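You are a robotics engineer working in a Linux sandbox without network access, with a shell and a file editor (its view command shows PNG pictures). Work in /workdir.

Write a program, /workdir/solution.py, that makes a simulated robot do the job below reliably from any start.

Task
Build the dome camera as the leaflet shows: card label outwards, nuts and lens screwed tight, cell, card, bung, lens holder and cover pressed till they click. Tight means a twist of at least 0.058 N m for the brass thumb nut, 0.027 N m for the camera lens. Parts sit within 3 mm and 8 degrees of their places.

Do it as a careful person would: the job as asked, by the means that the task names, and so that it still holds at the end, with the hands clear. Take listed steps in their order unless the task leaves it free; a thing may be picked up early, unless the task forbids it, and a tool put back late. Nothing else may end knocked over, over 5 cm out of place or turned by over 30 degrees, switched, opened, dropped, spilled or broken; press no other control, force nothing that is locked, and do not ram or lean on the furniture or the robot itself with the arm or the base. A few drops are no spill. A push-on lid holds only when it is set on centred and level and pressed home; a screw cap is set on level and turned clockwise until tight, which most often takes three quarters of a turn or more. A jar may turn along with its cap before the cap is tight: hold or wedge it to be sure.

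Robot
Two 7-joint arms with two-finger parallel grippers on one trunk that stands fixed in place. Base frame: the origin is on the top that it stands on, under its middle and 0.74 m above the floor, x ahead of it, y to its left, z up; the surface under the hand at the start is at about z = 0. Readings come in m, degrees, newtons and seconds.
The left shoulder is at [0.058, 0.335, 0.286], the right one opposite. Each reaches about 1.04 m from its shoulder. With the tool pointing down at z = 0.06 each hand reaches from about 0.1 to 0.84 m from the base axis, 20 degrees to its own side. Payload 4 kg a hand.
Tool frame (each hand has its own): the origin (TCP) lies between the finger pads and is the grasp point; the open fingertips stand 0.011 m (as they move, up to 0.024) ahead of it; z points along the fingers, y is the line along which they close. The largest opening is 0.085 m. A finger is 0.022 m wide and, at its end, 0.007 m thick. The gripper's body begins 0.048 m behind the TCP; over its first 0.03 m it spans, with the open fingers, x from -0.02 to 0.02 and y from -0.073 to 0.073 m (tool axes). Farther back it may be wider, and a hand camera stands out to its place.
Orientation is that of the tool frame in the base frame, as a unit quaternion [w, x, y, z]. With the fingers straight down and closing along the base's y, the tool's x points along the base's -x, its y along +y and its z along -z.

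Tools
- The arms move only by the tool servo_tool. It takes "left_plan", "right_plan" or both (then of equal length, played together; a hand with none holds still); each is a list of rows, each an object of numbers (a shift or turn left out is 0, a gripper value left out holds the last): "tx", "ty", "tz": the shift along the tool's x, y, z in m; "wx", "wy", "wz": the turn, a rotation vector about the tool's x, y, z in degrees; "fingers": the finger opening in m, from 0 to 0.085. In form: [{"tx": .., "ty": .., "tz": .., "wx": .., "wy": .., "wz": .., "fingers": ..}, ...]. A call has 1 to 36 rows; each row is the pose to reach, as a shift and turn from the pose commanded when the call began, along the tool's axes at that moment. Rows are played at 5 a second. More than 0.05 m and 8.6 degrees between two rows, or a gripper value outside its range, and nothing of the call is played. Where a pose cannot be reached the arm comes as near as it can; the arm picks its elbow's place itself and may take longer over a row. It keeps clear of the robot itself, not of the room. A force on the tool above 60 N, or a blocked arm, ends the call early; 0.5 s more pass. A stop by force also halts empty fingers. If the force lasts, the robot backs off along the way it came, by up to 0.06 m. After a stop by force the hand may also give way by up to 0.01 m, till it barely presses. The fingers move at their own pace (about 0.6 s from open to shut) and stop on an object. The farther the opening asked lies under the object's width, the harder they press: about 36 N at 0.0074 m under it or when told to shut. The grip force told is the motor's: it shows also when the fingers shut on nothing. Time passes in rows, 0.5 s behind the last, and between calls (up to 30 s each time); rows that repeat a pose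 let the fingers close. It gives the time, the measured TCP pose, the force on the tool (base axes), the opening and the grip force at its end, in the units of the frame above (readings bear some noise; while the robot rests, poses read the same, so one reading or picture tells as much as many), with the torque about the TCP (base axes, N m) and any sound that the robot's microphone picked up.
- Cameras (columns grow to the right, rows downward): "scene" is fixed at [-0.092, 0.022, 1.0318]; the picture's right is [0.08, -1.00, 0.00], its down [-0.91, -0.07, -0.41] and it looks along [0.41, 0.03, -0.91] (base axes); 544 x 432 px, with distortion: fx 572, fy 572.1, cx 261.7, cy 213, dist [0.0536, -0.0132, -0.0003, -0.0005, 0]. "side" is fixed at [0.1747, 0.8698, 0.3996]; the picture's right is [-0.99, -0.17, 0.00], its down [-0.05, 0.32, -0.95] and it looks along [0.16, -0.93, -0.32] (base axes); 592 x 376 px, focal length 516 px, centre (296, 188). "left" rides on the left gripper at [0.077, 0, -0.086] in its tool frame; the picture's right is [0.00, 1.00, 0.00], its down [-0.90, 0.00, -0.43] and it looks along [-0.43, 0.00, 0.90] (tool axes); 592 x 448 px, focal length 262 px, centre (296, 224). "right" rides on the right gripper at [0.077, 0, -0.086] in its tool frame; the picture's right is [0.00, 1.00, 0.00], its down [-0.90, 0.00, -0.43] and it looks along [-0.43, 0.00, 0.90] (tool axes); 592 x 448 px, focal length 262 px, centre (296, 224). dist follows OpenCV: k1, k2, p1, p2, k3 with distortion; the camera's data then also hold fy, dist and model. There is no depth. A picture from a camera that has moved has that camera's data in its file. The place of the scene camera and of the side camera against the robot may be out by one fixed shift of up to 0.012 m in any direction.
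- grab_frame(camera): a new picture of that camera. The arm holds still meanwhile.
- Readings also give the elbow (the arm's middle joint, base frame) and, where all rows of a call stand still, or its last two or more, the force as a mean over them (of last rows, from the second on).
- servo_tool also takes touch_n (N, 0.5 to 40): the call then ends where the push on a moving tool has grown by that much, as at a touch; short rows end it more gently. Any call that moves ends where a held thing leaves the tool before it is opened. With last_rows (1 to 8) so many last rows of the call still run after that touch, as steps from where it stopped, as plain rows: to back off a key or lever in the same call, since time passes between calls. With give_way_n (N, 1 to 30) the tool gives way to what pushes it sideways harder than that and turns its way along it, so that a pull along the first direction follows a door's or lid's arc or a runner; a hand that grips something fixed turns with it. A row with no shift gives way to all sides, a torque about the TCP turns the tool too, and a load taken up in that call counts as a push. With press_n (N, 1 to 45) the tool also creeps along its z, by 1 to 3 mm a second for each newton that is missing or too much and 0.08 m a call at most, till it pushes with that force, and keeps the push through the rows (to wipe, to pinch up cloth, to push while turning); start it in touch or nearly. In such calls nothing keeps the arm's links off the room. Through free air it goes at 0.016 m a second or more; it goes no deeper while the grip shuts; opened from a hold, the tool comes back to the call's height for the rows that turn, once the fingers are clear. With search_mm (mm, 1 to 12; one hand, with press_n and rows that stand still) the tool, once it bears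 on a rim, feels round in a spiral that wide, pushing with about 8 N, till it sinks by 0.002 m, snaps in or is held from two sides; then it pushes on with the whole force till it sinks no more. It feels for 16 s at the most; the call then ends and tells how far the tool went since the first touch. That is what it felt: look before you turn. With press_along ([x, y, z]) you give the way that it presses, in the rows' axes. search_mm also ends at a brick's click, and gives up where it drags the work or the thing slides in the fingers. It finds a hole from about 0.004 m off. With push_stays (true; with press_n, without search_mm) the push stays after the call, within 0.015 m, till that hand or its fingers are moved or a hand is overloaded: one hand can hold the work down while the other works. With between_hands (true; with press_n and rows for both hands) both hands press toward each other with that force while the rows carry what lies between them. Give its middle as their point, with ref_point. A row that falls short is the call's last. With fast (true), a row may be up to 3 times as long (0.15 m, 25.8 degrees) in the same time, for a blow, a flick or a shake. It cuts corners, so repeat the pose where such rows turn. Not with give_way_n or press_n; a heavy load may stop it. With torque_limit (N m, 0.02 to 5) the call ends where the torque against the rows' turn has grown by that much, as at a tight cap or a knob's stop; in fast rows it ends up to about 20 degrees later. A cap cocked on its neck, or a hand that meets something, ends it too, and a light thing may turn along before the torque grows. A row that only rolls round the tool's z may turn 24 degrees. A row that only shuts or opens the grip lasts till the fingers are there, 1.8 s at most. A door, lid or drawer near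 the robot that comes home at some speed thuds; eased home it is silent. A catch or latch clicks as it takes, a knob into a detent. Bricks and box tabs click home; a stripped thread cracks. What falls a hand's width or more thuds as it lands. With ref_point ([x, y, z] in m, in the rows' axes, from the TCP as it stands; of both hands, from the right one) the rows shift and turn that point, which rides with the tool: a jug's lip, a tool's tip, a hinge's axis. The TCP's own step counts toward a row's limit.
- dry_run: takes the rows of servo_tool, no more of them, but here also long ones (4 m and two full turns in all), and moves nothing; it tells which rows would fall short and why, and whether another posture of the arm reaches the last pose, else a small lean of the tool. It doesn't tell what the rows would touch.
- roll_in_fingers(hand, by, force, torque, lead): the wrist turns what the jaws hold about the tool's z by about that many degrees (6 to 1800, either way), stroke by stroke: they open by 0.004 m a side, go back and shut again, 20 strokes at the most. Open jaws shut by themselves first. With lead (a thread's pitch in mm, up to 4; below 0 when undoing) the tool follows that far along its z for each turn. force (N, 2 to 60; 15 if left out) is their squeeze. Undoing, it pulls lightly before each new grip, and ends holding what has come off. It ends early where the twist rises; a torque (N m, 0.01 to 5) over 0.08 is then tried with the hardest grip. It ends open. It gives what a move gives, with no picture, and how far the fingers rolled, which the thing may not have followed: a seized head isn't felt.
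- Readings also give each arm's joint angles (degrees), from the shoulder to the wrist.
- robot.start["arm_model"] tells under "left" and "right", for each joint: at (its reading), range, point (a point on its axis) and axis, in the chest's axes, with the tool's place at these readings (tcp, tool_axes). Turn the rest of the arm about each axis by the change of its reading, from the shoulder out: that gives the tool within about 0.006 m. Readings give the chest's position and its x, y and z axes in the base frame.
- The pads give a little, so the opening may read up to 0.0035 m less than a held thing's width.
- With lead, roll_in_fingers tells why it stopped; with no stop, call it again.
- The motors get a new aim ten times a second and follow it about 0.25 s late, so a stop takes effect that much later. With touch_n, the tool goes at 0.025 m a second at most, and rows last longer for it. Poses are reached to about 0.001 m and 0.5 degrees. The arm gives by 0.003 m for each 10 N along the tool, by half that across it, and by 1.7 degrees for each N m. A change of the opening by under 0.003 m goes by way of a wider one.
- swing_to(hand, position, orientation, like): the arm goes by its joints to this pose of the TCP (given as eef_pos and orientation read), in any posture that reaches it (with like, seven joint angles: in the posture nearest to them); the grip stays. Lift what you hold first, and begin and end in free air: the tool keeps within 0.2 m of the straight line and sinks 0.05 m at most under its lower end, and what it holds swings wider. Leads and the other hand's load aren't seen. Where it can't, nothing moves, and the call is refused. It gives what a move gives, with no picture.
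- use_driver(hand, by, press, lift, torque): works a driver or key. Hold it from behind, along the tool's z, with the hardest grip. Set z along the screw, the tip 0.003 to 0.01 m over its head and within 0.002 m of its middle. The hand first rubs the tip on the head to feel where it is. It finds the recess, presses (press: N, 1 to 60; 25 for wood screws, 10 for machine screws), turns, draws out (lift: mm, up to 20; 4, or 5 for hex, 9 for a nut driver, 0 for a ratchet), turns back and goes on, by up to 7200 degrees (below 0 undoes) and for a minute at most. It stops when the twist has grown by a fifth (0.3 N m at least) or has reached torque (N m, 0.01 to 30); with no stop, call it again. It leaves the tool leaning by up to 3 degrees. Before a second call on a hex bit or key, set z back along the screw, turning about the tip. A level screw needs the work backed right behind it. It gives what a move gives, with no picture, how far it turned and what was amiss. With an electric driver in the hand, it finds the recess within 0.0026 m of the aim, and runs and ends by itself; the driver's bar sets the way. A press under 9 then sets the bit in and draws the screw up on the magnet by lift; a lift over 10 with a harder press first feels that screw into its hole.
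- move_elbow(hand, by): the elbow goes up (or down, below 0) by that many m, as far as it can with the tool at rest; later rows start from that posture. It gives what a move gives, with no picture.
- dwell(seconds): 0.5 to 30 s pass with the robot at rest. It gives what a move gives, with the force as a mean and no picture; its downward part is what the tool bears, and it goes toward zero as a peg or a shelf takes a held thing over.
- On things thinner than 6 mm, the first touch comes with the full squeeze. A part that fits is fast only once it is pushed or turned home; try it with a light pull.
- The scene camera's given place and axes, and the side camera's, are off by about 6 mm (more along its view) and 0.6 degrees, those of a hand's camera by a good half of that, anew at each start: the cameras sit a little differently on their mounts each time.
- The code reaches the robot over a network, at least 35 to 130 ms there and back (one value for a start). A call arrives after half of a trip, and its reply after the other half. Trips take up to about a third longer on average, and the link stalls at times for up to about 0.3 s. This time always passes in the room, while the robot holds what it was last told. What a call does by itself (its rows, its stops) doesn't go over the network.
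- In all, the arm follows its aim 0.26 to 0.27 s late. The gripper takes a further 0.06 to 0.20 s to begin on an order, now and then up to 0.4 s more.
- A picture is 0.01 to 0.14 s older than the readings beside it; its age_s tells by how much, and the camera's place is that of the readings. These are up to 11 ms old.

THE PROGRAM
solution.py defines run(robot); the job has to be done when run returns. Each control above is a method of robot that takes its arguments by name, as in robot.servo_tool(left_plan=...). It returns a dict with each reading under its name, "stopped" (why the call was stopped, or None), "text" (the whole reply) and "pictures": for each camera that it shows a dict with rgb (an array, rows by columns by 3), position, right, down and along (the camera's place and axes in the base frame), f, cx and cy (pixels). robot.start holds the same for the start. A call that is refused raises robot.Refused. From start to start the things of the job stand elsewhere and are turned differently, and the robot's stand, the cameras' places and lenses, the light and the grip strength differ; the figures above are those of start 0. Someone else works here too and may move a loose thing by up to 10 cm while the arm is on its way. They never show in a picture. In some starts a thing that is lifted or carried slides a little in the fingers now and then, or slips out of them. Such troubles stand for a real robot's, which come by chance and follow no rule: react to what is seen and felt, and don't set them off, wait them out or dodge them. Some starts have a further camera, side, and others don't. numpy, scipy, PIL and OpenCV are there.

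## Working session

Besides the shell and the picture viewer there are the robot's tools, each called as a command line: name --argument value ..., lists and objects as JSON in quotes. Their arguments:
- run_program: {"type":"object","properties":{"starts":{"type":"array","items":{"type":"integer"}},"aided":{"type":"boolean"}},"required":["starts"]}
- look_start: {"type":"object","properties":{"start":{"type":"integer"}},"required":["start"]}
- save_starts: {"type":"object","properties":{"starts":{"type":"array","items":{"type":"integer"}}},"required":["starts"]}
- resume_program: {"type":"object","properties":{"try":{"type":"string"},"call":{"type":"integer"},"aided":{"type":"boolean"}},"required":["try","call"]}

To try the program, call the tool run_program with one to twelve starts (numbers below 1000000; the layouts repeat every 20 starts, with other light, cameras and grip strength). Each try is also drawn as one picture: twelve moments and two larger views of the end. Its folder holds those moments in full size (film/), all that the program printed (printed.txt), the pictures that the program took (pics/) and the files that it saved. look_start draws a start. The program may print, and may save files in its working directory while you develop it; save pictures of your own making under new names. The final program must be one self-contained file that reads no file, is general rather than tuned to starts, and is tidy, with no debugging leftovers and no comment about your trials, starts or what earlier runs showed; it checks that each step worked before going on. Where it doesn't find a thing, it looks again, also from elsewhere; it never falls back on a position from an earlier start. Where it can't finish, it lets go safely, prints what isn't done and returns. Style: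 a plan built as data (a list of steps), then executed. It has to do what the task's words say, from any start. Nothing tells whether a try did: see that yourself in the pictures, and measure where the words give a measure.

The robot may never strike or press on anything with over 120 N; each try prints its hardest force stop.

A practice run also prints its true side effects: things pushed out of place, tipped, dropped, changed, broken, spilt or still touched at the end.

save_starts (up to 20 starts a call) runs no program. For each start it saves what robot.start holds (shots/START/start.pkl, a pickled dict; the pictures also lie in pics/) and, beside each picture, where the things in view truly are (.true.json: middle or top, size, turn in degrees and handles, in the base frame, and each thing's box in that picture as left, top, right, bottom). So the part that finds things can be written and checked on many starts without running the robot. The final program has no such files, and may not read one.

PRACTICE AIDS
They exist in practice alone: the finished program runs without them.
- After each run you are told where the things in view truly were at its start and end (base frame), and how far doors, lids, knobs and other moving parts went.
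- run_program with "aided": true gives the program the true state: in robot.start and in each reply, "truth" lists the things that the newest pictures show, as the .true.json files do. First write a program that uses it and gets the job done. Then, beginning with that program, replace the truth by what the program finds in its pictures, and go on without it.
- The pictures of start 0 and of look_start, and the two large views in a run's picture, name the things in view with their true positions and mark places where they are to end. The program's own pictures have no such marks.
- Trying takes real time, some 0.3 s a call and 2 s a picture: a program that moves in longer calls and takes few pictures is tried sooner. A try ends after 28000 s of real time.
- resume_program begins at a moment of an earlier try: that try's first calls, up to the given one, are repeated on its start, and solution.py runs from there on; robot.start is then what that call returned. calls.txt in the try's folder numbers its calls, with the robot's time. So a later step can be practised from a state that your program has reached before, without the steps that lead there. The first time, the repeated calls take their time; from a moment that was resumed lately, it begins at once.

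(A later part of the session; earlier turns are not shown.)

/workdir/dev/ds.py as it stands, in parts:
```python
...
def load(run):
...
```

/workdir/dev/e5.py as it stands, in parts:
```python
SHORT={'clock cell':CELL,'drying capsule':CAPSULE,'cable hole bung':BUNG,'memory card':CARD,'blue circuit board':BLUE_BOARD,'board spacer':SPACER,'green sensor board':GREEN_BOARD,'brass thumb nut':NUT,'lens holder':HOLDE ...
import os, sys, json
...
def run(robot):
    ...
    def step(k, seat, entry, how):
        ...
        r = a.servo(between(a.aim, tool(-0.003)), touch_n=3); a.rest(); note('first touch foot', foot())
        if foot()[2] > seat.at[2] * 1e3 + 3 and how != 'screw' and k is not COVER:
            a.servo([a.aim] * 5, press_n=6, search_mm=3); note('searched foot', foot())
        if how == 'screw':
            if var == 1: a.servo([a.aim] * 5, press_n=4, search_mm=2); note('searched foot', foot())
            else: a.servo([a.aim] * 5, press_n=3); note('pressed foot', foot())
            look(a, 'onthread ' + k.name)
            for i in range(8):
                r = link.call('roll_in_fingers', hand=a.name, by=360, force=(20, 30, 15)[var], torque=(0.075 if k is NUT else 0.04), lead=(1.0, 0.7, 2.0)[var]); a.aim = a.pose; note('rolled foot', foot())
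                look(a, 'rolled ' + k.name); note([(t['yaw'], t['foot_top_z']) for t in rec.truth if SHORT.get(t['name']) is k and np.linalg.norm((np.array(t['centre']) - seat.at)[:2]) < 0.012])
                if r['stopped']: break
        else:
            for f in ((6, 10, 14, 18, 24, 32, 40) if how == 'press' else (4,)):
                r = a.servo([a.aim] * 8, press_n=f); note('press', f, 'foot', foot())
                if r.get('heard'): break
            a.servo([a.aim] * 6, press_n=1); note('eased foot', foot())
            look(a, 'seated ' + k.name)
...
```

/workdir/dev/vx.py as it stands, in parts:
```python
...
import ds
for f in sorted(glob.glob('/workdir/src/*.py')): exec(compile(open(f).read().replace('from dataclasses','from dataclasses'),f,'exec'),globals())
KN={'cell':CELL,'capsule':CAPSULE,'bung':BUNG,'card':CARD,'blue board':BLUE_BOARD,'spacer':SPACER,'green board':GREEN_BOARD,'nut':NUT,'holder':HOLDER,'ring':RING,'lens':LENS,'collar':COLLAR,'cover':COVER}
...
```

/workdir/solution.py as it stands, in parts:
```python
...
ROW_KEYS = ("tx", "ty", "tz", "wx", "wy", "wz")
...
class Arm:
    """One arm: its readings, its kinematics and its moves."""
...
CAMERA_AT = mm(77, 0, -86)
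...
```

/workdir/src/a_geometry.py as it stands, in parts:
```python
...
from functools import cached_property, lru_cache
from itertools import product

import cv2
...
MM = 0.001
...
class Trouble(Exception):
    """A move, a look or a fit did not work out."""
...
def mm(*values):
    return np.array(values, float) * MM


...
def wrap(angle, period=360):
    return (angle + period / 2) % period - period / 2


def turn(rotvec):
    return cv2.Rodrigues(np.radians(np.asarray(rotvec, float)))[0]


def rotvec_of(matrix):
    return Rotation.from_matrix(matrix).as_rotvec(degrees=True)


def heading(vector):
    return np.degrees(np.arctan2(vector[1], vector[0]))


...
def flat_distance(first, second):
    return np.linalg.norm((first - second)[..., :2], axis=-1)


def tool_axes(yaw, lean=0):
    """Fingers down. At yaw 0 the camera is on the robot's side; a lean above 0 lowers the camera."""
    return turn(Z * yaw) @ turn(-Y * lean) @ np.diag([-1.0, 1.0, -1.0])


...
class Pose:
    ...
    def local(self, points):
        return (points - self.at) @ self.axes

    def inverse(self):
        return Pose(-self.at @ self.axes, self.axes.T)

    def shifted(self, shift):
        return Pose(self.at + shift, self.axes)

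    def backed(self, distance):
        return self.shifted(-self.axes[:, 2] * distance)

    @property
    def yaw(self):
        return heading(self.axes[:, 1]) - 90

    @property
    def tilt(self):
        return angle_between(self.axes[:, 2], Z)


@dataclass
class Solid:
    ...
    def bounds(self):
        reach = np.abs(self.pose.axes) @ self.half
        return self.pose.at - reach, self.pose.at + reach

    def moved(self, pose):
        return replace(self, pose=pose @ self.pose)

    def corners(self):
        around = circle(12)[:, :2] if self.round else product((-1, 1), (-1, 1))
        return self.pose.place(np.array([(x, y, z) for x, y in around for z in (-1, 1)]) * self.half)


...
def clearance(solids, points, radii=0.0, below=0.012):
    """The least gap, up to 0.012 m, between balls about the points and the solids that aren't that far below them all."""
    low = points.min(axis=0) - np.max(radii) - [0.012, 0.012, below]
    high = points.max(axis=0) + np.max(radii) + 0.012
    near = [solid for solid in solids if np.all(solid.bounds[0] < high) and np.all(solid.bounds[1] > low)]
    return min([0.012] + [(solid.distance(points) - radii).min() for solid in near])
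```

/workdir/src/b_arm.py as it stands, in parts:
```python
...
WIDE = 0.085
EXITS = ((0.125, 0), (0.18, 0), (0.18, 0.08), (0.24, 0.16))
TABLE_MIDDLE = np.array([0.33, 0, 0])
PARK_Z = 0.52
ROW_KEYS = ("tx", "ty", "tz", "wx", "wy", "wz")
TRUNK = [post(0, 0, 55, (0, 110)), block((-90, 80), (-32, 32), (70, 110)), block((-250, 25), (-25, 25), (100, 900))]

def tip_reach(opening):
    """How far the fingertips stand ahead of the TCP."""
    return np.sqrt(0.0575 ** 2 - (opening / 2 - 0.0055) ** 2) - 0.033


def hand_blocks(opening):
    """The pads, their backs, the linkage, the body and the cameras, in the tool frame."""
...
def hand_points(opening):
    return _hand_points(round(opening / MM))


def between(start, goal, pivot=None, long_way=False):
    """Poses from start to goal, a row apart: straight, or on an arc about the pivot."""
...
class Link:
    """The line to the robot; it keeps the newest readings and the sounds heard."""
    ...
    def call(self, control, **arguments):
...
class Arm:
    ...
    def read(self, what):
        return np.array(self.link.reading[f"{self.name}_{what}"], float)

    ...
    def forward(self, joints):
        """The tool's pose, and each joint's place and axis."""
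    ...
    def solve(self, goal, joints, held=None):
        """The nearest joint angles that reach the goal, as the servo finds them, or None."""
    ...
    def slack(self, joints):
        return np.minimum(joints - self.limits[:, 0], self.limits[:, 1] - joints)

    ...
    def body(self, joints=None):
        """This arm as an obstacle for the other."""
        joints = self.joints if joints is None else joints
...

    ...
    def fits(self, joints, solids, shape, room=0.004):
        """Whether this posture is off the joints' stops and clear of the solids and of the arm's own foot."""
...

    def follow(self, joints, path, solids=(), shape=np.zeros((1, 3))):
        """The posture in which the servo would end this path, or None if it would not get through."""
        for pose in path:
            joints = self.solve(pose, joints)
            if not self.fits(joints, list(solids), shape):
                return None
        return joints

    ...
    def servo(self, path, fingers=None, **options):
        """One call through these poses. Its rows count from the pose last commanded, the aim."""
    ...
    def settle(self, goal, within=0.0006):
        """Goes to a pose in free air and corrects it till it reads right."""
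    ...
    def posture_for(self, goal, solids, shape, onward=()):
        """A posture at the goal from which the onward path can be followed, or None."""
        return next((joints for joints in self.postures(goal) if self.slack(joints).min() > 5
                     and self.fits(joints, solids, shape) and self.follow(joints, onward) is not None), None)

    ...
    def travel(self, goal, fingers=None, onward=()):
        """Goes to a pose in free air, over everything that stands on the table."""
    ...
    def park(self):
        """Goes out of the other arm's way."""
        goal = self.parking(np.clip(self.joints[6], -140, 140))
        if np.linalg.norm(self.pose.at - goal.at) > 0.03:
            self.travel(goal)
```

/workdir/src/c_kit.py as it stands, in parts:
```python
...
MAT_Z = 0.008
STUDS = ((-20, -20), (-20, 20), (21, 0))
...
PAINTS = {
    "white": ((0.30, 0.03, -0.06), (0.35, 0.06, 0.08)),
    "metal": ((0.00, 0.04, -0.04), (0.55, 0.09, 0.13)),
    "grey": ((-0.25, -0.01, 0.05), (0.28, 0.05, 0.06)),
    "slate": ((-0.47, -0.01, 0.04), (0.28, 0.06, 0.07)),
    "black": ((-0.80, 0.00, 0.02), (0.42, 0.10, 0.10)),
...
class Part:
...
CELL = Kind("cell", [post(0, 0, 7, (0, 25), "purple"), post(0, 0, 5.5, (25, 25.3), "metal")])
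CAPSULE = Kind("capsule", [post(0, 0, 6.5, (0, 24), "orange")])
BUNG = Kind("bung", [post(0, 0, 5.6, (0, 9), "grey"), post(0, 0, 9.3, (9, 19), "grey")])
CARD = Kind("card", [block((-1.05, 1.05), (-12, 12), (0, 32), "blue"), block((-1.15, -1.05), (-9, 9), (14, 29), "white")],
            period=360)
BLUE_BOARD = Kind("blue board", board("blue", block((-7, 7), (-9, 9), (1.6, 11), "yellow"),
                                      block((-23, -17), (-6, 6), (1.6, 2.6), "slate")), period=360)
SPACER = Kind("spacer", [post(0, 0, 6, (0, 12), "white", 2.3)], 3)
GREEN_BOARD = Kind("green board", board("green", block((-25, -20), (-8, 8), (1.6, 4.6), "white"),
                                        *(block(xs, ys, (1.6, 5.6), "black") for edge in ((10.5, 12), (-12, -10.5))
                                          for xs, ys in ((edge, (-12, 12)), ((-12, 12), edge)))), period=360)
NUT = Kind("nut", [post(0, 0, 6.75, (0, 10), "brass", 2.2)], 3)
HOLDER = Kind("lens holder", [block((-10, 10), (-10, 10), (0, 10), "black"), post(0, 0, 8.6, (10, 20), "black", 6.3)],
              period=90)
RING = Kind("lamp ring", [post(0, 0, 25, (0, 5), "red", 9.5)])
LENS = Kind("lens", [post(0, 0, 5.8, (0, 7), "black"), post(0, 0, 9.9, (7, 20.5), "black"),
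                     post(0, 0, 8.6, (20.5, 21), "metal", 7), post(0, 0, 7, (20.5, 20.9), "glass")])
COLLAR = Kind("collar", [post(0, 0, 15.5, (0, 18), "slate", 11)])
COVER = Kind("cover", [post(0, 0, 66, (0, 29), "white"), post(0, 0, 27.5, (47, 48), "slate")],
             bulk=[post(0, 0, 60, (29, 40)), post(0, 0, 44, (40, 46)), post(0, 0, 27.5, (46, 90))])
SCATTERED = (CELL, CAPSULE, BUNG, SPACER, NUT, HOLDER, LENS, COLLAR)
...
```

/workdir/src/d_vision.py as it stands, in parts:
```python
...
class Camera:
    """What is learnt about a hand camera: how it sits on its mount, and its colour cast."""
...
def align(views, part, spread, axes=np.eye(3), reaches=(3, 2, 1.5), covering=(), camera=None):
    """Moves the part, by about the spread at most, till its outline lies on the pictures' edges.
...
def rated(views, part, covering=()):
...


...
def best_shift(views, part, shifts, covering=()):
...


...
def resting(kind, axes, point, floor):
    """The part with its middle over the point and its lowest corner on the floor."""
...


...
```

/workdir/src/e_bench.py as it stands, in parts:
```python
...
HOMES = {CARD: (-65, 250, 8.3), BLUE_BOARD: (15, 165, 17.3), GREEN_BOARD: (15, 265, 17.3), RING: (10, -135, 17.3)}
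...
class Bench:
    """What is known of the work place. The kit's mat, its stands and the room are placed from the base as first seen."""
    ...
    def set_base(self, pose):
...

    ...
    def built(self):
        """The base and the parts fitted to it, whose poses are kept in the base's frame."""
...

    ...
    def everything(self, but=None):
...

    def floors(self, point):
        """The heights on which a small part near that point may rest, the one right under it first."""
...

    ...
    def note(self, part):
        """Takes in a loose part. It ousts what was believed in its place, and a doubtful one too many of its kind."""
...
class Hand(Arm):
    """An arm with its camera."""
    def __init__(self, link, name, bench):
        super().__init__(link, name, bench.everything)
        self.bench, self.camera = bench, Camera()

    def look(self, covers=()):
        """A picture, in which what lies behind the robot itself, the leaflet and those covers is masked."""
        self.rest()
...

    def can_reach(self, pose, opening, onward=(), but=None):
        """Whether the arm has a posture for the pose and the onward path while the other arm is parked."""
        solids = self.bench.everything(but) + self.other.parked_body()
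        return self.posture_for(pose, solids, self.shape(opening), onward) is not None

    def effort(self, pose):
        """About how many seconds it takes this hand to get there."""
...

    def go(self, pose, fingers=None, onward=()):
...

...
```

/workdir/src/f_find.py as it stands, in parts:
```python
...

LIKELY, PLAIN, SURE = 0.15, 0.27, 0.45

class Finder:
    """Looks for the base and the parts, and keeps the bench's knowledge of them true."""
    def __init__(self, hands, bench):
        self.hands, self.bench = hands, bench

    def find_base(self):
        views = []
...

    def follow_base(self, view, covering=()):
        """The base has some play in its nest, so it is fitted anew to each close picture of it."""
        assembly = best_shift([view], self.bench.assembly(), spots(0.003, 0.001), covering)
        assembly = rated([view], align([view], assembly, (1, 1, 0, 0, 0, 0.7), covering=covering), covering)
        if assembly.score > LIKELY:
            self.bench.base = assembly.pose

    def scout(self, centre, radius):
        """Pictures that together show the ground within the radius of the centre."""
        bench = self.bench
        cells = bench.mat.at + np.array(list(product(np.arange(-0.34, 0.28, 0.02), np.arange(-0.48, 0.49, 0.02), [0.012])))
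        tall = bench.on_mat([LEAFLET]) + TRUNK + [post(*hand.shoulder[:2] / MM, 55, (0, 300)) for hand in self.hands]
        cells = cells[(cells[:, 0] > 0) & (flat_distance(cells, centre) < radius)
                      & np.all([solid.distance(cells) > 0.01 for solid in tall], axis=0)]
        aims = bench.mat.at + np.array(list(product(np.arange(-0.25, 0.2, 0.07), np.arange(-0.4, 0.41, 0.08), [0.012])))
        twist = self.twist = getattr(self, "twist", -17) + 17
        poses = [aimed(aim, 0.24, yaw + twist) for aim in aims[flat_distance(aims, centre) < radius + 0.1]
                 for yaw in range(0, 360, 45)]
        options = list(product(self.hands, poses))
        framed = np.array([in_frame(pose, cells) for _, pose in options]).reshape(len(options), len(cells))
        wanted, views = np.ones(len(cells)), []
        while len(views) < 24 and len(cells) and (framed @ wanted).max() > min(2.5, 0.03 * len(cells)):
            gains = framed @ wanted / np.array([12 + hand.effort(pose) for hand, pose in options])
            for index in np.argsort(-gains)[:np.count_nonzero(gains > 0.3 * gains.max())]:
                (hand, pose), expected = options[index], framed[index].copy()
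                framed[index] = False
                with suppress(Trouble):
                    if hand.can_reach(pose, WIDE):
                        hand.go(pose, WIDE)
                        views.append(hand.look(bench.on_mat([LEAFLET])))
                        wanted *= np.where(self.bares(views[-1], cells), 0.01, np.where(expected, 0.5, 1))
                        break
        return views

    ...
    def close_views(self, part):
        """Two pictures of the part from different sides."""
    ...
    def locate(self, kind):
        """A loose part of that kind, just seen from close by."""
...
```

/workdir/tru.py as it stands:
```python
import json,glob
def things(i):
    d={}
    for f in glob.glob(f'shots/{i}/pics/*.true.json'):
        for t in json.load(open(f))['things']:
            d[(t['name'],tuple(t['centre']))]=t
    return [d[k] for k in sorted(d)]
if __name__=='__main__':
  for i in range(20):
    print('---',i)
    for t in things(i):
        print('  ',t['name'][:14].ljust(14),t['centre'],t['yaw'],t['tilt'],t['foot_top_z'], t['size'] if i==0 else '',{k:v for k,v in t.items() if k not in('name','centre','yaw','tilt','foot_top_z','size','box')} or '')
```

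```bash
cd /workdir; python - <<'EOF'
import re
p='src/a_geometry.py'; s=open(p).read()
s=s.replace('''from itertools import product
''','''from heapq import heapify, heappop, heappush
from itertools import product
''')
s=s.replace('''    low = points.min(axis=0) - np.max(radii) - [0.012, 0.012, below]
    high = points.max(axis=0) + np.max(radii) + 0.012
''','''    reach = np.reshape(radii, (-1, 1))
    low, high = (points - reach).min(axis=0) - [0.012, 0.012, below], (points + reach).max(axis=0) + 0.012
''')
open(p,'w').write(s)
p='src/b_arm.py'; s=open(p).read()
s=s.replace('''PARK_Z = 0.52
''','''PARK_Z = 0.52
PALM = mm((0, 0, -100))
''')
s=s.replace('''    def follow(self, joints, path, solids=(), shape=np.zeros((1, 3))):''','''    def follow(self, joints, path, solids, shape=PALM):''')
s=s.replace("if not self.fits(joints, list(solids), shape):","if not self.fits(joints, solids, shape):")
s=s.replace("self.follow(joints, onward) is not None","self.follow(joints, onward, solids) is not None")
open(p,'w').write(s)
EOF
cat > src/g_plan.py <<'EOF'


# ---------------------------------------------------------------- choosing a grasp

APPROACH, LIFT = 0.06, 0.075


@dataclass
class Grip:
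    """How a kind of part is held.

    In mm: its width between the pads, the band of its height on which they can bear, and the fingertips' height over
    its foot. In degrees: the turn after which it fits its place again, and the yaws and leans that the hand may take.
    """
    width: float
    band: tuple
    tips: float
    symmetry: int = 15
    yaws: tuple = (0,)
    leans: tuple = (0,)

    def opening(self, spare=0):
        return min(WIDE, (self.width + spare) * MM)

    @property
    def spins(self):
        return [Pose(np.zeros(3), turn(Z * yaw)) for yaw in range(0, 360, self.symmetry)]


GRIPS = {
    CELL: Grip(14, (0, 25), 14),
    CAPSULE: Grip(13, (0, 24), 12),
    BUNG: Grip(18.8, (9, 19), 11),
    CARD: Grip(2.1, (0, 32), 20, 360, (90, -90), (0, 10, -10, 20, -20, 30, -30)),
    BLUE_BOARD: Grip(56, (0, 1.6), -3, 360, (90, -90)),
    GREEN_BOARD: Grip(56, (0, 1.6), -3, 360, (90, -90)),
    SPACER: Grip(12, (0, 12), 4),
    NUT: Grip(13.8, (0, 10), 5.3),
    HOLDER: Grip(20, (0, 10), 5.5, 90),
    RING: Grip(50, (0, 5), -1, 360, tuple(range(0, 360, 15))),
    LENS: Grip(20, (7, 20.5), 10),
    COLLAR: Grip(30.6, (0, 18), 6),
    COVER: Grip(53, (47, 65), 54),
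}
TO_PICK, TO_RELEASE = 12, 3.5


def plain_holds(kind):
    """The tool poses, in the part's frame, in which it can be fitted; each with a cost."""
    grip = GRIPS[kind]
    return [(abs(lean) / 4, Pose(Z * grip.tips * MM, tool_axes(yaw, lean)).backed(tip_reach(grip.opening())))
            for yaw, lean in product(grip.yaws, grip.leans)]


def slanted_holds(kind, pitch):
    """The tool poses at that pitch in the part's frame, each with the length (mm) over which the pads bear on the part."""
    grip, axes = GRIPS[kind], tool_axes(0, pitch)
    line, tip = np.linspace(*grip.band, 21)[:, None] * Z * MM, tip_reach(grip.opening())
    for across, depth in product(np.arange(-14, 15, 2), np.arange(-4, 14, 1.5)):
        hold = Pose(line.mean(axis=0) - axes @ (mm(across, 0, -depth) + Z * tip), axes)
        x, _, z = hold.local(line).T
        bearing = np.ptp(grip.band) * np.mean((np.abs(x) < 0.010) & (z < tip - 0.001))
        if bearing >= 3:
            yield bearing, hold


@dataclass
class Move:
    """A way to carry a part: the tool's pose at the grasp, its pose in the part's frame, and the part's goal on the base."""
    hand: Hand
    part: Part
    grasp: Pose
    hold: Pose
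    goal: Pose


class Planner:
    """Chooses the hand and the grasp for a part, and a new one after a grasp that went wrong."""

    def __init__(self, hands, bench):
        self.hands, self.bench, self.spoilt = hands, bench, []

    def ranked(self, hands, options, part, spare):
        """The options (cost, tool pose, details) that a hand can take without touching anything, the best first."""
        grip, solids, barred = GRIPS[part.kind], self.bench.everything(part), set()
        shape = np.vstack([hand_points(grip.opening()), hand_points(grip.opening(spare))])
        margins = np.clip((-0.02 - shape[:, 2]) * 0.15, 0, 0.008)
        queue = [(cost + hand.effort(pose) / 8 + self.doubt(hand, pose), index, False, hand, pose, details)
                 for index, (hand, (cost, pose, details)) in enumerate(product(hands, options))]
        heapify(queue)
        while queue:
            cost, index, measured, hand, pose, details = heappop(queue)
            place = (hand, *np.round(pose.at / 0.03), *np.round(pose.axes, 1).ravel())
            if place in barred:
                continue
            if not measured:
                gap = clearance(solids, pose.place(shape), margins, below=0.0005)
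                if gap > 0.0003:
                    heappush(queue, (cost + 10 * max(0, 1 - gap / 0.006) ** 2, index, True, hand, pose, details))
                continue
            over = pose.backed(APPROACH)
            if hand.can_reach(over, grip.opening(spare), between(over, pose) + between(pose, pose.shifted(Z * LIFT)), part):
                yield hand, pose, details
            barred.add(place)

    def doubt(self, hand, pose):
        return 4 * sum(move.hand is hand and np.linalg.norm(move.grasp.at - pose.at) < 0.02
                       and np.linalg.norm(rotvec_of(move.grasp.axes.T @ pose.axes)) < 35 for move in self.spoilt)

    def first_move(self, part, picks, goals_for):
        """The best of the picks (cost, tool pose, hold) for which a hand also gets to one of the goals for that hold."""
        hopeless = set()
        for hand, grasp, hold in self.ranked(self.hands, picks, part, TO_PICK):
            if (hand, id(hold)) not in hopeless:
                places = [(cost, self.bench.base @ goal @ hold, goal) for cost, goal in goals_for(hold)]
                places = [(cost + abs(wrap(pose.yaw - grasp.yaw)) / 120, pose, goal) for cost, pose, goal in places]
                for _, _, goal in self.ranked([hand], places, part, TO_RELEASE):
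                    return Move(hand, part, grasp, hold, goal)
                hopeless.add((hand, id(hold)))
        return None

    def to_seat(self, part, seat):
        """A move that takes an upright part straight to its seat, or None."""
        spins = GRIPS[part.kind].spins
        picks = [(cost, part.pose @ spin @ hold, hold) for cost, hold in plain_holds(part.kind) for spin in spins]
        return self.first_move(part, picks * int(part.pose.tilt < 7), lambda hold: [(0, seat @ spin) for spin in spins])

    def to_mat(self, part):
        """A move that stands the part up on a free spot of the mat, or else lays it down there; or None."""
        kind, grip, picks, rests = part.kind, GRIPS[part.kind], [], {}
        tips = np.array(list(product((-0.011, 0.011), np.array([-1, 1]) * grip.opening(TO_PICK + 14) / 2, [tip_reach(grip.opening())])))
        floor = part.pose.place(kind.corners)[:, 2].min()
        for pitch, tilt in product(range(-180, 180, 10), (0, 90, -90) if part.pose.tilt > 45 else (0,)):
            stances_ = [part.pose @ spin for spin in grip.spins]
            stances_ = [pose for pose in stances_ if (pose.axes @ tool_axes(0, pitch))[2, 2] < -0.55 and abs(pose.axes[2, 1]) < 0.52]
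            if not stances_ or not -55 <= pitch - tilt <= 42:
                continue
            up, holds = turn(Y * tilt)[2], []
            for bearing, hold in slanted_holds(kind, pitch):
                drop = max(0, (kind.corners @ up).min() - (hold.place(tips) @ up).min() + 0.001)
                if drop < 0.0055:
                    holds.append((20 * bool(tilt) + abs(pitch - tilt) / 25 + drop / MM + 25 / bearing, hold))
                    rests[id(hold)] = hold, tilt, drop
            holds.sort(key=lambda option: option[0])
            for pose in stances_:
                slant = 12 * abs(pose.axes[2, 1]) + 4 * (1 + (pose.axes @ tool_axes(0, pitch))[2, 2])
                picks += [(cost + slant, pose @ hold, hold) for cost, hold in holds
                          if pose.place(hold.place(tips))[:, 2].min() > floor + 0.001][:10]
        spots = self.free_spots(part)

        def goals_for(hold):
            _, tilt, drop = rests[id(hold)]
            return [(cost, self.bench.base.inverse() @ resting(kind, turn(Z * yaw) @ turn(Y * tilt), spot, MAT_Z + drop).pose)
                    for cost, spot in spots for yaw in range(0, 360, 30)]

        return self.first_move(part, picks, goals_for)

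    def free_spots(self, part):
        """Places on the mat with room for a hand round the part, each with a cost that grows away from the base."""
        bench = self.bench
        standing = [solid for solid in bench.everything(part) if solid.bounds[1][2] > MAT_Z + 0.002]
        grid = mm(*product(range(-80, 141, 30), range(-330, 331, 30), [12]))
        return [(10 * np.linalg.norm(offset), bench.mat.place(offset)) for offset in grid
                if clearance(standing, bench.mat.place(offset)[None], part.kind.radius + 0.028) > 0]
EOF
cat > src/h_build.py <<'EOF'


# ---------------------------------------------------------------- building

@dataclass
class Step:
    """A part goes to its seat on the base. Heights are those of its foot, in mm; at the mouth it first meets its socket.

    It is left lying, pressed till it clicks, or screwed on a thread of some pitch (mm) till the twist (N m) is reached.
    """
    kind: Kind
    place: tuple
    height: float
    mouth: float
    clicks: bool = False
    pitch: float = 0.0
    twist: float = 0.0

    @property
    def seat(self):
        return Pose(mm(*self.place, self.height))


class Builder:
    """Carries out the steps."""

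    def __init__(self, robot):
        self.link, self.bench = Link(robot), Bench()
        self.hands = left, right = [Hand(self.link, name, self.bench) for name in ("left", "right")]
        left.other, right.other = right, left
        self.finder, self.planner = Finder(self.hands, self.bench), Planner(self.hands, self.bench)

    def do(self, step):
        """Fits one part. A part that lies badly is first stood up on the mat; after a mishap it is looked for again."""
        for _ in range(12):
            part = self.finder.locate(step.kind)
            move = self.planner.to_seat(part, step.seat)
            direct, move = bool(move), move or self.planner.to_mat(part)
            if move is None:
                raise Trouble(f"no hand can take hold of the {step.kind.name}")
            try:
                self.pick(move)
                if direct:
                    return self.fit(move, step)
                self.set_down(move.hand, self.bench.base @ move.goal)
            except Trouble as trouble:
                print(f"Trying the {step.kind.name} again: {trouble}.")
                self.planner.spoilt.append(move)
                self.put_back(move)
        raise Trouble(f"the {step.kind.name} does not go into its place")

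    def pick(self, move):
        hand, part, grip = move.hand, move.part, GRIPS[move.part.kind]
        opening, over = grip.opening(TO_PICK), move.grasp.backed(APPROACH)
        hand.go(over, opening, between(over, move.grasp))
        above = tip_reach(opening) + 0.006 - move.grasp.local(part.pose.place(part.kind.corners))[:, 2].min()
        hand.move(move.grasp.backed(above), opening)
        grasp = move.grasp.shifted(self.finder.shift_of(part, hand.look()))
        hand.settle(grasp.backed(above))
        hand.servo(between(hand.aim, grasp), touch_n=4)
        if np.linalg.norm(hand.pose.at - grasp.at) > 0.003:
            raise Trouble("the fingers met something")
        hand.settle(grasp)
        hand.grip(0)
        if abs(hand.opening - grip.opening()) > min(0.004, grip.opening() / 2):
            raise Trouble("it is not between the fingers")
        self.bench.loose.remove(part)
        hand.load = Part(part.kind, move.hold.inverse().shifted(hand.pose.local(grasp.at) * [1, 0, 1]))
        hand.servo(between(hand.aim, grasp.shifted(Z * 0.02)), touch_n=12)
        self.check_load(hand)
        if hand.pose.at[2] < grasp.at[2] + 0.015:
            raise Trouble("it is stuck")
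        hand.move(grasp.shifted(Z * LIFT))

    def check_load(self, hand):
        if not hand.holds():
            raise Trouble("it slipped out of the fingers")

    def bring(self, hand, goal, height):
        """Carries the held part till its foot is at that height over the goal."""
        last = goal @ hand.load.pose.inverse()
        over = last.shifted(Z * (height - goal.at[2]))
        hand.travel(over, onward=between(over, last))
        self.check_load(hand)

    def lower(self, hand, goal, start):
        """Lowers the held part from that far above its goal till it bears on something."""
        last = goal @ hand.load.pose.inverse()
        hand.settle(last.shifted(Z * start), 0.0003)
        hand.servo([last.shifted(Z * rise) for rise in np.arange(start, -0.005, -0.002)[1:]], touch_n=3)
        self.check_load(hand)

    def press(self, hand, force, rows=8, **options):
        return hand.servo([hand.aim] * rows, press_n=force, press_along=(-hand.aim.axes[2]).tolist(), **options)

    def feel_in(self, hand, height, enough):
        """Feels for the socket unless the held part's foot is down to that height; it must at least get down enough."""
        for search in (3, 5):
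            if hand.foot > (height if search == 3 else enough):
                self.press(hand, 6, 5, search_mm=search)
                self.check_load(hand)
        if hand.foot > enough:
            raise Trouble("it does not find its socket")

    def release(self, hand, spare):
        """Takes the weight off, lets go and withdraws. Gives the part as it was left."""
        self.press(hand, 1, 6)
        part, hand.load = Part(hand.load.kind, hand.pose @ hand.load.pose, SURE), None
        hand.grip(GRIPS[part.kind].opening(spare))
        hand.move(hand.aim.backed(APPROACH))
        return part

    def set_down(self, hand, goal):
        """Sets the held part down on the mat, or where it came from."""
        self.bring(hand, goal, goal.at[2] + 0.04)
        self.lower(hand, goal, 0.02)
        if hand.load.kind in HOMES:
            self.feel_in(hand, goal.at[2] + 0.002, goal.at[2] + 0.004)
        self.bench.note(self.release(hand, TO_PICK))

    def put_back(self, move):
        """After a mishap: a part still held goes back to where it lay, and the hand comes clear."""
        hand = move.hand
        if hand.holds():
            with suppress(Trouble):
                hand.servo(between(hand.aim, hand.aim.shifted(Z * max(0.01, 0.085 - hand.foot))), touch_n=15)
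                self.set_down(hand, move.grasp @ move.hold.inverse())
        if hand.holds():
            hand.servo(between(hand.aim, hand.aim.shifted(-Z * hand.foot)), touch_n=3)
            self.bench.note(self.release(hand, TO_RELEASE))
            return
        if hand.load:
            below = (hand.pose @ hand.load.pose).at
            self.bench.note(resting(hand.load.kind, np.eye(3), below, self.bench.floors(below)[0]))
        hand.load = None
        if hand.pose.at[2] < EXITS[0][0] - 0.02:
            hand.grip(max(hand.opening, GRIPS[move.part.kind].opening(TO_RELEASE)))
            hand.move(hand.aim.backed(APPROACH))

    def fit(self, move, step):
        hand, bench = move.hand, self.bench
        top = max(solid.bounds[1][2] for solid in bench.built())
        self.bring(hand, bench.base @ move.goal, top + 0.012)
        self.finder.follow_base(hand)
        self.link.sounds.clear()
        self.lower(hand, bench.base @ move.goal, (step.mouth + 5 - step.height) * MM)
        if "snap" not in self.link.sounds:
            self.feel_in(hand, (step.height + 1.5) * MM, (step.mouth - 2) * MM)
        if step.clicks:
            self.click(hand, step)
        elif step.twist:
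            self.screw(hand, step, move.goal)
        else:
            self.release(hand, TO_RELEASE)
        part = Part(step.kind, move.goal)
        if not step.clicks:
            self.finder.confirm(hand, part)
        bench.fitted.append(part)

    def push_home(self, hand, forces):
        for force in forces:
            if "snap" not in self.link.sounds:
                self.press(hand, force)
        return "snap" in self.link.sounds

    def click(self, hand, step):
        """Presses the part till it clicks: in the grip, and if that fails with the shut fingertips."""
        home = self.push_home(hand, (8, 13, 18))
        part = self.release(hand, TO_RELEASE)
        if not home:
            top = Pose(part.pose.at * [1, 1, 0] + Z * (step.height * MM + step.kind.height), hand.aim.axes).backed(tip_reach(0))
            hand.move(top.shifted(Z * 0.02), 0)
            hand.servo(between(hand.aim, top), touch_n=3)
            home = self.push_home(hand, (15, 24, 34, 44))
            self.press(hand, 1, 6)
            hand.move(hand.aim.backed(APPROACH))
        if not home:
            self.bench.note(Part(step.kind, self.bench.base @ step.seat, SURE))
            raise Trouble("it does not click")

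    def screw(self, hand, step, goal):
        """Turns the part on its thread till it is tight."""
        self.press(hand, 2, 6)
        kind, upright, tight = hand.load.kind, hand.aim.axes, False
        for turns in (4, 2, 2, 2):
            reply = self.link.call("roll_in_fingers", hand=hand.name, by=360 * turns, force=20, torque=step.twist, lead=step.pitch)
            hand.aim = hand.pose
            tight = "twist" in (reply["stopped"] or "")
            if reply["stopped"]:
                break
        hand.load = None
        hand.grip(GRIPS[kind].opening(8))
        hand.move(hand.aim.backed(APPROACH))
        if not tight:
            self.bench.note(Part(kind, self.bench.base @ goal, SURE))
            raise Trouble("it does not come tight")

    def withdraw(self):
        for hand in self.hands:
            with suppress(Trouble):
                hand.park()


PLAN = [
    Step(CELL, (6, -45.3), 14, 24, clicks=True),
    Step(CAPSULE, (6, 45.3), 14, 23.5),
    Step(BUNG, (45.2, -22), 16.3, 23.5, clicks=True),
    Step(CARD, (-46.6, 0), 16, 29, clicks=True),
    Step(BLUE_BOARD, (0, 0), 20, 43),
    *(Step(SPACER, stud, 21.7, 43) for stud in STUDS),
    Step(GREEN_BOARD, (0, 0), 33.6, 43),
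    *(Step(NUT, stud, 35.2, 43, pitch=0.8, twist=0.075) for stud in STUDS),
    Step(HOLDER, (0, 0), 35.2, 39.2, clicks=True),
    Step(RING, (0, 0), 45.2, 55.2),
    Step(LENS, (0, 0), 48.2, 55.2, pitch=0.8, twist=0.04),
    Step(COLLAR, (0, 0), 50.2, 69.2),
    Step(COVER, (0, 0), 14, 24, clicks=True),
]


def run(robot):
    builder, remaining = Builder(robot), list(PLAN)
    try:
        builder.finder.survey()
        while remaining:
            builder.do(remaining[0])
            remaining.pop(0)
        print("The dome camera is built.")
    except Trouble as trouble:
        print(f"Stopped, because {trouble}. Not fitted: {', '.join(step.kind.name for step in remaining)}.")
    builder.withdraw()
EOF
python - <<'EOF'
p='/workdir/src/e_bench.py'; s=open(p).read()
s=s.replace('''    def can_reach(self, pose''','''    @property
    def foot(self):
        """The height of the held part's foot."""
        return (self.pose @ self.load.pose).at[2]

    def holds(self):
        return self.load is not None and abs(self.opening - self.width) < min(0.003, self.width / 2)

    def can_reach(self, pose''')
s=s.replace("self.bench, self.camera = bench, Camera()","self.bench, self.camera, self.width = bench, Camera(), 0.0")
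open(p,'w').write(s)
p='/workdir/src/h_build.py'; s=open(p).read()
s=s.replace('''        hand.load = Part(part.kind, move.hold''','''        hand.width = hand.opening
        hand.load = Part(part.kind, move.hold''')
open(p,'w').write(s)
p='/workdir/src/f_find.py'; s=open(p).read()
s=s.replace('''        self.hands, self.bench = hands, bench

    def find_base(self):''','''        self.hands, self.bench, self.rounds = hands, bench, 0

    def survey(self):
        """Finds the base and then all the parts. Those that the kit holds in stands are expected there."""
        self.find_base()
        self.bench.loose = [Part(kind, self.bench.mat @ Pose(mm(*home))) for kind, home in HOMES.items()]
        self.search()

    def find_base(self):''')
s=s.replace('''        twist = self.twist = getattr(self, "twist", -17) + 17
''','''        twist, self.rounds = 17 * self.rounds, self.rounds + 1
''')
a=s.index("    def follow_base"); b=s.index("    def scout")
s=s[:a]+'''    def follow_base(self, hand, covering=()):
        """The base has some play in its nest, so it is fitted anew to a close picture. Gives that picture."""
        view = hand.look([solid.moved(hand.pose) for solid in hand.load.solids()] if hand.load else [])
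        assembly = best_shift([view], self.bench.assembly(), spots(0.004, 0.001), covering)
        assembly = rated([view], align([view], assembly, (1, 1, 0, 0, 0, 0.7), covering=covering), covering)
        if assembly.score > LIKELY:
            self.bench.base = assembly.pose
        return view

    def shift_of(self, part, view):
        """How far the part truly is from its noted place, in a picture from right above it."""
        if part.kind in (CARD, COVER):
            return np.zeros(3)
        seen = rated([view], align([view], best_shift([view], part, spots(0.003, 0.0005)), (1, 1, 0, 0, 0, 0)))
        if seen.score < FAINT:
            raise Trouble("it is no longer there")
        return seen.pose.at - part.pose.at

    def confirm(self, hand, fitted):
        """Checks by sight that a part just let go sits at its place on the base. If not, it counts as loose again."""
        bench = self.bench
        views = [self.follow_base(hand, Part(fitted.kind, bench.base @ fitted.pose).solids())]
        part = Part(fitted.kind, bench.base @ fitted.pose)
        for _ in range(2):
            seen = best_shift(views, part, np.outer(np.arange(-1, 22, 0.5) * MM, Z), bench.built())
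            if seen.score > FAINT and seen.pose.at[2] < part.pose.at[2] + 0.0025:
                return
            views = self.close_views(part)
        bench.note(seen)
        raise Trouble("it is not seen in its place")

'''+s[b:]
s=s.replace("LIKELY, PLAIN, SURE = 0.15, 0.27, 0.45","FAINT, LIKELY, PLAIN, SURE = 0.1, 0.15, 0.27, 0.45")
open(p,'w').write(s)
EOF
./build; python - <<'EOF'
import pickle
s=pickle.load(open('/workdir/shots/0/start.pkl','rb')); print({k:(v if k not in('pictures','arm_model','text') else '...') for k,v in s.items()}); print({k:v for k,v in s['pictures']['left'].items() if k!='rgb'})
EOF
```

```text
1555 solution.py
{'stopped': None, 'text': '...', 'time': 0.0, 'left_eef_pos': [0.4791, 0.2563, 0.3283], 'left_orientation': [0.0, 0.0, 1.0, 0.001], 'left_wrist_force': [0.4, 0.8, -0.1], 'left_torque': [0.01, -0.01, 0.01], 'left_opening': 0.0852, 'left_finger_force': 0.0, 'left_joint angles': [-27.5, 25.4, -58.0, 82.3, 21.5, 84.1, 149.8], 'left_elbow': [0.2118, 0.4182, 0.6691], 'right_eef_pos': [0.5113, -0.185, 0.2448], 'right_orientation': [0.001, 0.0, 1.0, 0.0], 'right_wrist_force': [0.1, 0.3, 0.2], 'right_torque': [0.01, 0.0, -0.02], 'right_opening': 0.0852, 'right_finger_force': 0.1, 'right_joint angles': [-11.0, 33.0, -47.5, 84.4, 24.8, 73.4, 141.0], 'right_elbow': [0.2778, -0.3788, 0.6416], 'chest position': [-0.0002, -0.0, 0.2858], 'chest axes': [[1.0, 0.0004, 0.0], [-0.0004, 1.0, 0.0], [0.0, 0.0, 1.0]], 'pictures': '...', 'arm_model': '...'}
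{'position': array([0.4025, 0.2559, 0.416 ]), 'right': array([-0.0011,  1.    ,  0.0014]), 'down': array([9.029e-01, 4.000e-04, 4.298e-01]), 'along': array([ 0.4298,  0.0018, -0.9029]), 'f': 262.5, 'cx': 296.0, 'cy': 224.0, 'age_s': 0.042}
```

```bash
cd /workdir; ls src
cat > dev/fake.py <<'EOF'
import sys,glob,pickle,os,time,traceback
os.environ['OMP_NUM_THREADS']=os.environ['OPENBLAS_NUM_THREADS']='1'
os.chdir('/workdir');sys.path.insert(0,'/workdir')
for f in sorted(glob.glob('/workdir/src/*.py')): exec(compile(open(f).read(),f,'exec'),globals())
cv2.setNumThreads(1);np.set_printoptions(precision=4,suppress=True,linewidth=170)
from tru import things
SHORT={'clock cell':CELL,'drying capsule':CAPSULE,'cable hole bung':BUNG,'memory card':CARD,'blue circuit board':BLUE_BOARD,'board spacer':SPACER,'green sensor board':GREEN_BOARD,'brass thumb nut':NUT,'lens holder':HOLDER,'night lamp ring':RING,'camera lens':LENS,'lens collar':COLLAR,'dome cover':COVER}
def colour(p):
    if p=='table': return np.array([55,90,125.])
    if not p or p=='mat': return np.array([125,125,125.])
    v,r,b=PAINTS[p][0];c=np.exp([r,0,b]);return c/c.max()*133*np.exp(v)-8
def render(cam,solids):
    u,v=np.meshgrid(np.arange(592)-295.5,np.arange(448)-223.5);D=np.dstack([u/262.5,v/262.5,np.ones_like(u)]).astype(np.float32)
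    zb=np.full(u.shape,9.,np.float32);im=np.zeros(u.shape+(3,),np.float32)+90
    for s in solids:
        c=cam.local(s.corners()*1.0)
        if c[:,2].max()<.01: continue
        x0,y0,x1,y1=0,0,592,448
        if c[:,2].min()>.01:
            px=c[:,:2]/c[:,2:]*262.5+[296,224];m=2+.04*np.ptp(px,axis=0).max();x0,y0=np.clip(px.min(0)-m,0,[592,448]).astype(int);x1,y1=np.clip(px.max(0)+m,0,[592,448]).astype(int)
            if x1<=x0 or y1<=y0: continue
        o=s.pose.local(cam.at).astype(np.float32);d=D[y0:y1,x0:x1]@(cam.axes.T@s.pose.axes).astype(np.float32)+np.float32(1e-9);h=s.half.astype(np.float32)
        a,b=(-h-o)/d,(h-o)/d;lo,hi=np.minimum(a,b),np.maximum(a,b)
        def cyl(r):
            A=d[...,0]**2+d[...,1]**2;B=d[...,0]*o[0]+d[...,1]*o[1];q=B*B-A*(o[0]**2+o[1]**2-r*r);w=np.sqrt(np.maximum(q,0));return np.where(q>0,(-B-w)/A,9),np.where(q>0,(-B+w)/A,-9)
        if s.round:
            c0,c1=cyl(h[0]);t0,t1=np.maximum(c0,lo[...,2]),np.minimum(c1,hi[...,2]);up=np.where(c0<lo[...,2],abs(s.pose.axes[2,2]),.6*(1-abs(s.pose.axes[2,2])))
            if s.bore: b0,b1=cyl(s.bore);i=(t0>b0)&(t0<b1);t0=np.where(i,b1,t0);up=np.where(i,-.5,up)
        else: t0,t1=lo.max(2),hi.min(2);up=np.abs(s.pose.axes[2])[lo.argmax(2)]
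        hit=(t0<t1)&(t0>.01)&(t0<zb[y0:y1,x0:x1]);zb[y0:y1,x0:x1][hit]=t0[hit];im[y0:y1,x0:x1][hit]=colour(s.paint)*np.exp(.6*(up[hit,None]-1))
    return np.clip(cv2.GaussianBlur(im,(0,0),.7)+np.random.randn(448,592,3).astype(np.float32)*1.5,0,255).astype(np.uint8)
class Fake:
    class Refused(Exception): pass
    def __init__(s,i,mishaps=()):
        s.start=pickle.load(open(f'shots/{i}/start.pkl','rb'));s.t=0;s.pics=0;s.mishaps=list(mishaps);s.rng=np.random.default_rng(i);s.verbose=False;s.hits=set()
        l=Link(s);s.A={h:Arm(l,h,list) for h in('left','right')};s.j={h:a.joints for h,a in s.A.items()};s.cmd={h:a.pose for h,a in s.A.items()};s.op={h:.085 for h in s.A};s.held={h:None for h in s.A}
        T=things(i);r=[t for t in T if t['name'].startswith('night')][0]['centre'];s.B=Bench();s.B.set_base(Pose(np.array([r[0]-.01,r[1]+.135,0])));b=s.b=s.B.base.at;s.parts=[]
        for t in T:
            k=SHORT.get(t['name'])
            if k is None or k in HOMES: continue
            c=np.array(t['centre']);rel=c-b-mm(35,0,0);out=0 if abs(rel[0])/.15>abs(rel[1])/.38 else 1;yaw=heading(np.eye(3)[out]*np.sign(rel[out]))+s.rng.uniform(-15,15)
            ax=turn(Z*yaw)@turn(Y*t['tilt'])@turn(Z*(t['yaw']-yaw if k is HOLDER else 0));z=t['foot_top_z'][0];s.parts.append(resting(k,ax,c,0.008 if z>.006 else 0))
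        s.parts+=[Part(k,Pose(b+mm(*h))) for k,h in HOMES.items()]
        if not any(p.kind is COVER for p in s.parts): s.parts.append(Part(COVER,Pose(b+mm(*((175,-312) if i in(3,10,13) else (100,-295)),8))))
        for k in SCATTERED:
            while sum(p.kind is k for p in s.parts)<k.count: print('  (made up',k.name,')');s.parts.append(Part(k,Pose(b+mm(-90,-330+25*len(s.parts)%200,8))))
        s.done=[];s.start=dict(s.start,**s.reply())
    def pose(s,h): return s.A[h].forward(s.j[h])[0]
    def reply(s,**k):
        r=dict(stopped=None,text='',time=s.t,**{} );r.update(k)
        for h in s.A:
            p=s.pose(h);r.update({h+'_eef_pos':p.at.tolist(),h+'_orientation':np.roll(Rotation.from_matrix(p.axes).as_quat(),1).tolist(),h+'_opening':s.op[h],h+'_joint angles':s.j[h].tolist(),h+'_wrist_force':[0,0,0],h+'_torque':[0,0,0],h+'_finger_force':0})
        return r
    def say(s,*a): print('  t%4.0f'%s.t,*a,flush=True)
    def step_of(s,p):
        return next((st for st in PLAN if st.kind is p.kind and flat_distance(p.pose.at,s.b+st.seat.at)<.004),None)
    def support(s,p):
        st=s.step_of(p)
        if st: return p.pose.at[2]-st.height*MM-(.004 if st.twist else 0)
        if p.kind in HOMES: return p.pose.at[2]-HOMES[p.kind][2]*MM
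        return p.pose.place(p.kind.corners)[:,2].min()-s.B.floors(p.middle)[0]
    def to(s,h,pose):
        j=s.A[h].solve(pose,s.j[h])
        if j is None or s.A[h].slack(j).min()<0: s.say('!! IK FAIL',h,pose.at);return False
        s.j[h]=j;s.carry(h);return True
    def carry(s,h):
        if s.held[h]: s.held[h][0].pose=s.pose(h)@s.held[h][1]
        own=s.held[h][0] if s.held[h] else None;pts=s.pose(h).place(hand_points(s.op[h])[::2]);o='left' if h=='right' else 'right'
        for name,sol in [('fixture',s.B.everything()),('other arm',s.A[o].body(s.j[o]))]+[(p.kind.name,p.solids()) for p in s.parts if p is not own]:
            g=clearance(sol,pts)
            if g<-.0008 and (name,int(s.t/10)) not in s.hits: s.hits.add((name,int(s.t/10)));s.say('!! HIT',h,name,round(g*1e3,1),s.pose(h).at)
    def fingers(s,h,w):
        if s.held[h] and w>s.op[h]:
            p=s.held[h][0];s.held[h]=None;gap=s.support(p);st=s.step_of(p)
            if st: e=p.pose.at-s.b-st.seat.at;p.pose=Pose(s.b+st.seat.at,p.pose.axes);s.done.append(p);s.say('FIT',p.kind.name,h,'err',(e*1e3).round(1),'yaw %.0f tilt %.0f'%(wrap(p.pose.yaw),p.pose.tilt))
            else:
                s.say('SET',p.kind.name,'tilt %.0f drop %.1f'%(p.pose.tilt,gap*1e3),'tool tilt %.0f'%(180-s.pose(h).tilt),(p.middle-s.b))
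                if p.kind not in HOMES: p.pose=resting(p.kind,turn(Z*p.pose.yaw) if p.pose.tilt<25 else p.pose.axes,p.middle,s.B.floors(p.middle)[0]).pose
        if s.held[h]: return
        if w<s.op[h]:
            for p in s.parts:
                g=GRIPS[p.kind];q=s.pose(h).local(p.pose.place(np.linspace(*g.band,21)[:,None]*Z*MM))
                inside=(np.abs(q[:,0])<.011)&(np.abs(q[:,1])<s.op[h]/2)&(q[:,2]<tip_reach(g.opening()))&(q[:,2]>-.02)
                if inside.any() and w<g.opening()<s.op[h]:
                    rel=s.pose(h).inverse()@p.pose;s.say('GRIP',p.kind.name,h,'bear %.1f'%(inside.mean()*np.ptp(g.band)),'dy %.1f'%(q[10,1]*1e3),'tool tilt %.0f'%(180-s.pose(h).tilt),'part tilt %.0f'%p.pose.tilt);rel.at[1]-=q[10,1];s.held[h]=p,rel;w=g.opening();break
        s.op[h]=w;s.carry(h)
    def servo_tool(s,left_plan=None,right_plan=None,touch_n=None,press_n=None,search_mm=None,press_along=None,torque_limit=None):
        h='left' if left_plan is not None else 'right';rows=left_plan if left_plan is not None else right_plan;c=s.cmd[h];out={}
        if not 1<=len(rows)<=36: raise s.Refused('rows %d'%len(rows))
        P=[c@Pose(np.array([r[k] for k in ROW_KEYS[:3]]),turn([r[k] for k in ROW_KEYS[3:]])) for r in rows]
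        for a,b in zip([c]+P,P):
            if np.linalg.norm(a.at-b.at)>.05 or np.linalg.norm(rotvec_of(a.axes.T@b.axes))>8.6: raise s.Refused('too long')
        s.t+=.6
        for a,b,r in zip([c]+P,P,rows):
            s.t+=max(.2,np.linalg.norm(a.at-b.at)/.025*bool(touch_n))
            if 'fingers' in r: s.fingers(h,r['fingers'])
            if s.held[h] and touch_n and b.at[2]<a.at[2]:
                gap=s.support(Part(s.held[h][0].kind,b@s.held[h][1]))
                if gap<0: b=b.shifted(-Z*gap);out['stopped']='touch'
            if not s.to(h,b): s.cmd[h]=s.pose(h);return s.reply()
            s.cmd[h]=b
            if out: break
            if s.held[h] and b.at[2]>a.at[2] and s.mishaps and s.mishaps[0]==('slip',s.held[h][0].kind.name):
                s.mishaps.pop(0);p=s.held[h][0];s.held[h]=None;s.op[h]=0.;pt=p.middle+mm(12,9,0);p.pose=resting(p.kind,turn(Z*s.rng.uniform(0,360))@turn(Y*90),pt,s.B.floors(pt)[0]).pose;s.say('~~ slips',p.kind.name);out['stopped']='the held thing left the tool';break
        if s.mishaps and s.mishaps[0][0]=='move':
            for p in s.parts:
                if p.kind.name==s.mishaps[0][1] and p not in s.done and flat_distance(p.middle,s.pose(h).at)<.01 and s.pose(h).at[2]<.075:
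                    s.mishaps.pop(0)
                    for _ in range(99):
                        pt=p.middle+turn(Z*s.rng.uniform(0,360))@X*.07
                        if clearance([q for o in s.parts for q in o.solids()]+[q for q in s.B.everything() if q.bounds[1][2]>.009],pt[None],.025)>0: break
                    p.pose=resting(p.kind,p.pose.axes,pt,s.B.floors(pt)[0]).pose;s.say('~~ moved',p.kind.name);break
        if press_n and s.held[h]:
            st=s.step_of(s.held[h][0])
            if st and st.clicks and press_n>5: out['heard']='snap'
        return s.reply(**out)
    def swing_to(s,hand,position,orientation,like):
        j=np.array(like);j0=s.j[hand];s.t+=np.abs(j-j0).max()/20+1
        for q in np.linspace(j0,j,10): s.j[hand]=q;s.carry(hand)
        s.cmd[hand]=s.pose(hand);return s.reply()
    def dwell(s,seconds): s.t+=seconds;return s.reply()
    def roll_in_fingers(s,hand,by,force,torque,lead):
        s.t+=190;w=s.op[hand];s.to(hand,s.pose(hand).shifted(-Z*.004));s.cmd[hand]=s.pose(hand);s.fingers(hand,w+.008);return s.reply(stopped='the twist at the wrist rose to the torque asked for',**{'fingers rolled':by})
    def grab_frame(s,camera):
        s.pics+=1;cam=s.pose(camera)@Pose(CAMERA_AT,turn(rotvec_of(CAMERA_AXES)));fx=[replace(q,paint='table' if i==0 else 'white' if i in(2,5) else 'mat') for i,q in enumerate(s.B.fixtures)]
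        sol=fx[:3]+fx[5:]+s.B.built()+[replace(q,paint=q.paint or ('white' if q.half[0]>.03 else 'slate')) for p in s.parts for q in p.solids()]+[replace(q,paint='black').moved(s.pose(camera)) for q in hand_blocks(s.op[camera])[:6]]
        s.last=render(cam,sol);return dict(text='',pictures={camera:dict(rgb=s.last,position=cam.at,right=cam.axes[:,0],down=cam.axes[:,1],along=cam.axes[:,2],f=262.5,cx=296.,cy=224.)})
class Oracle(Finder):
    def survey(s):
        b=s.bench;f=s.fake;b.set_base(Pose(f.b));b.loose=[Part(p.kind,p.pose,.6) for p in f.parts]
        for hand in s.hands: hand.splay=np.degrees(np.arcsin(np.clip((f.b[1]*hand.side+0.065)/0.28,0,0.85)))
        for hand in s.hands: hand.park()
    def locate(s,kind):
        s.bench.loose=[Part(p.kind,p.pose,.6) for p in s.fake.parts if p not in s.fake.done]
        return min((p for p in s.bench.loose if p.kind is kind),key=lambda p:p.pose.tilt)
    def follow_base(s,*a): pass
    def shift_of(s,*a): return np.zeros(3)
    def confirm(s,*a): pass
if __name__=='__main__':
    mode=sys.argv[1];mis=[tuple(a.split(':')) for a in sys.argv[2:] if ':' in a]
    if mode=='plan': Finder=Oracle;Hand.look=lambda *a:None
    for i in [int(a) for a in sys.argv[2:] if ':' not in a]:
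        f=Fake(i,mis);Oracle.fake=f;t0=time.time();print('=== layout',i,f.b,flush=True)
        try: run(f)
        except Exception: traceback.print_exc(file=sys.stdout)
        print('--- done',len(f.done),'sim %.0f cpu %.0f pics %d'%(f.t,time.time()-t0,f.pics),flush=True)
EOF
timeout 500 python dev/fake.py plan 0 2>&1 | tail -50
```

```text
a_geometry.py
b_arm.py
c_kit.py
d_vision.py
e_bench.py
f_find.py
g_plan.py
h_build.py
=== layout 0 [0.32 0.03 0.  ]
  t  12 GRIP cell left bear 10.7 dy 0.4 tool tilt 0 part tilt 0
  t  25 FIT cell left err [0.3 0.1 0. ] yaw -0 tilt 0
  t  33 GRIP capsule left bear 11.4 dy 0.0 tool tilt 0 part tilt 0
  t  43 FIT capsule left err [ 0. -0.  0.] yaw -165 tilt 0
  t  51 GRIP bung left bear 7.6 dy -0.2 tool tilt 0 part tilt 0
  t  64 FIT bung left err [0.  0.  0.2] yaw 0 tilt 0
  t  79 GRIP card right bear 12.2 dy 0.1 tool tilt 0 part tilt 0
  t  92 FIT card right err [0.2 0.1 0. ] yaw -0 tilt 0
Stopped, because no hand can take hold of the blue board. Not fitted: blue board, spacer, spacer, spacer, green board, nut, nut, nut, lens holder, lamp ring, lens, collar, cover.
--- done 4 sim 97 cpu 7 pics 0
```

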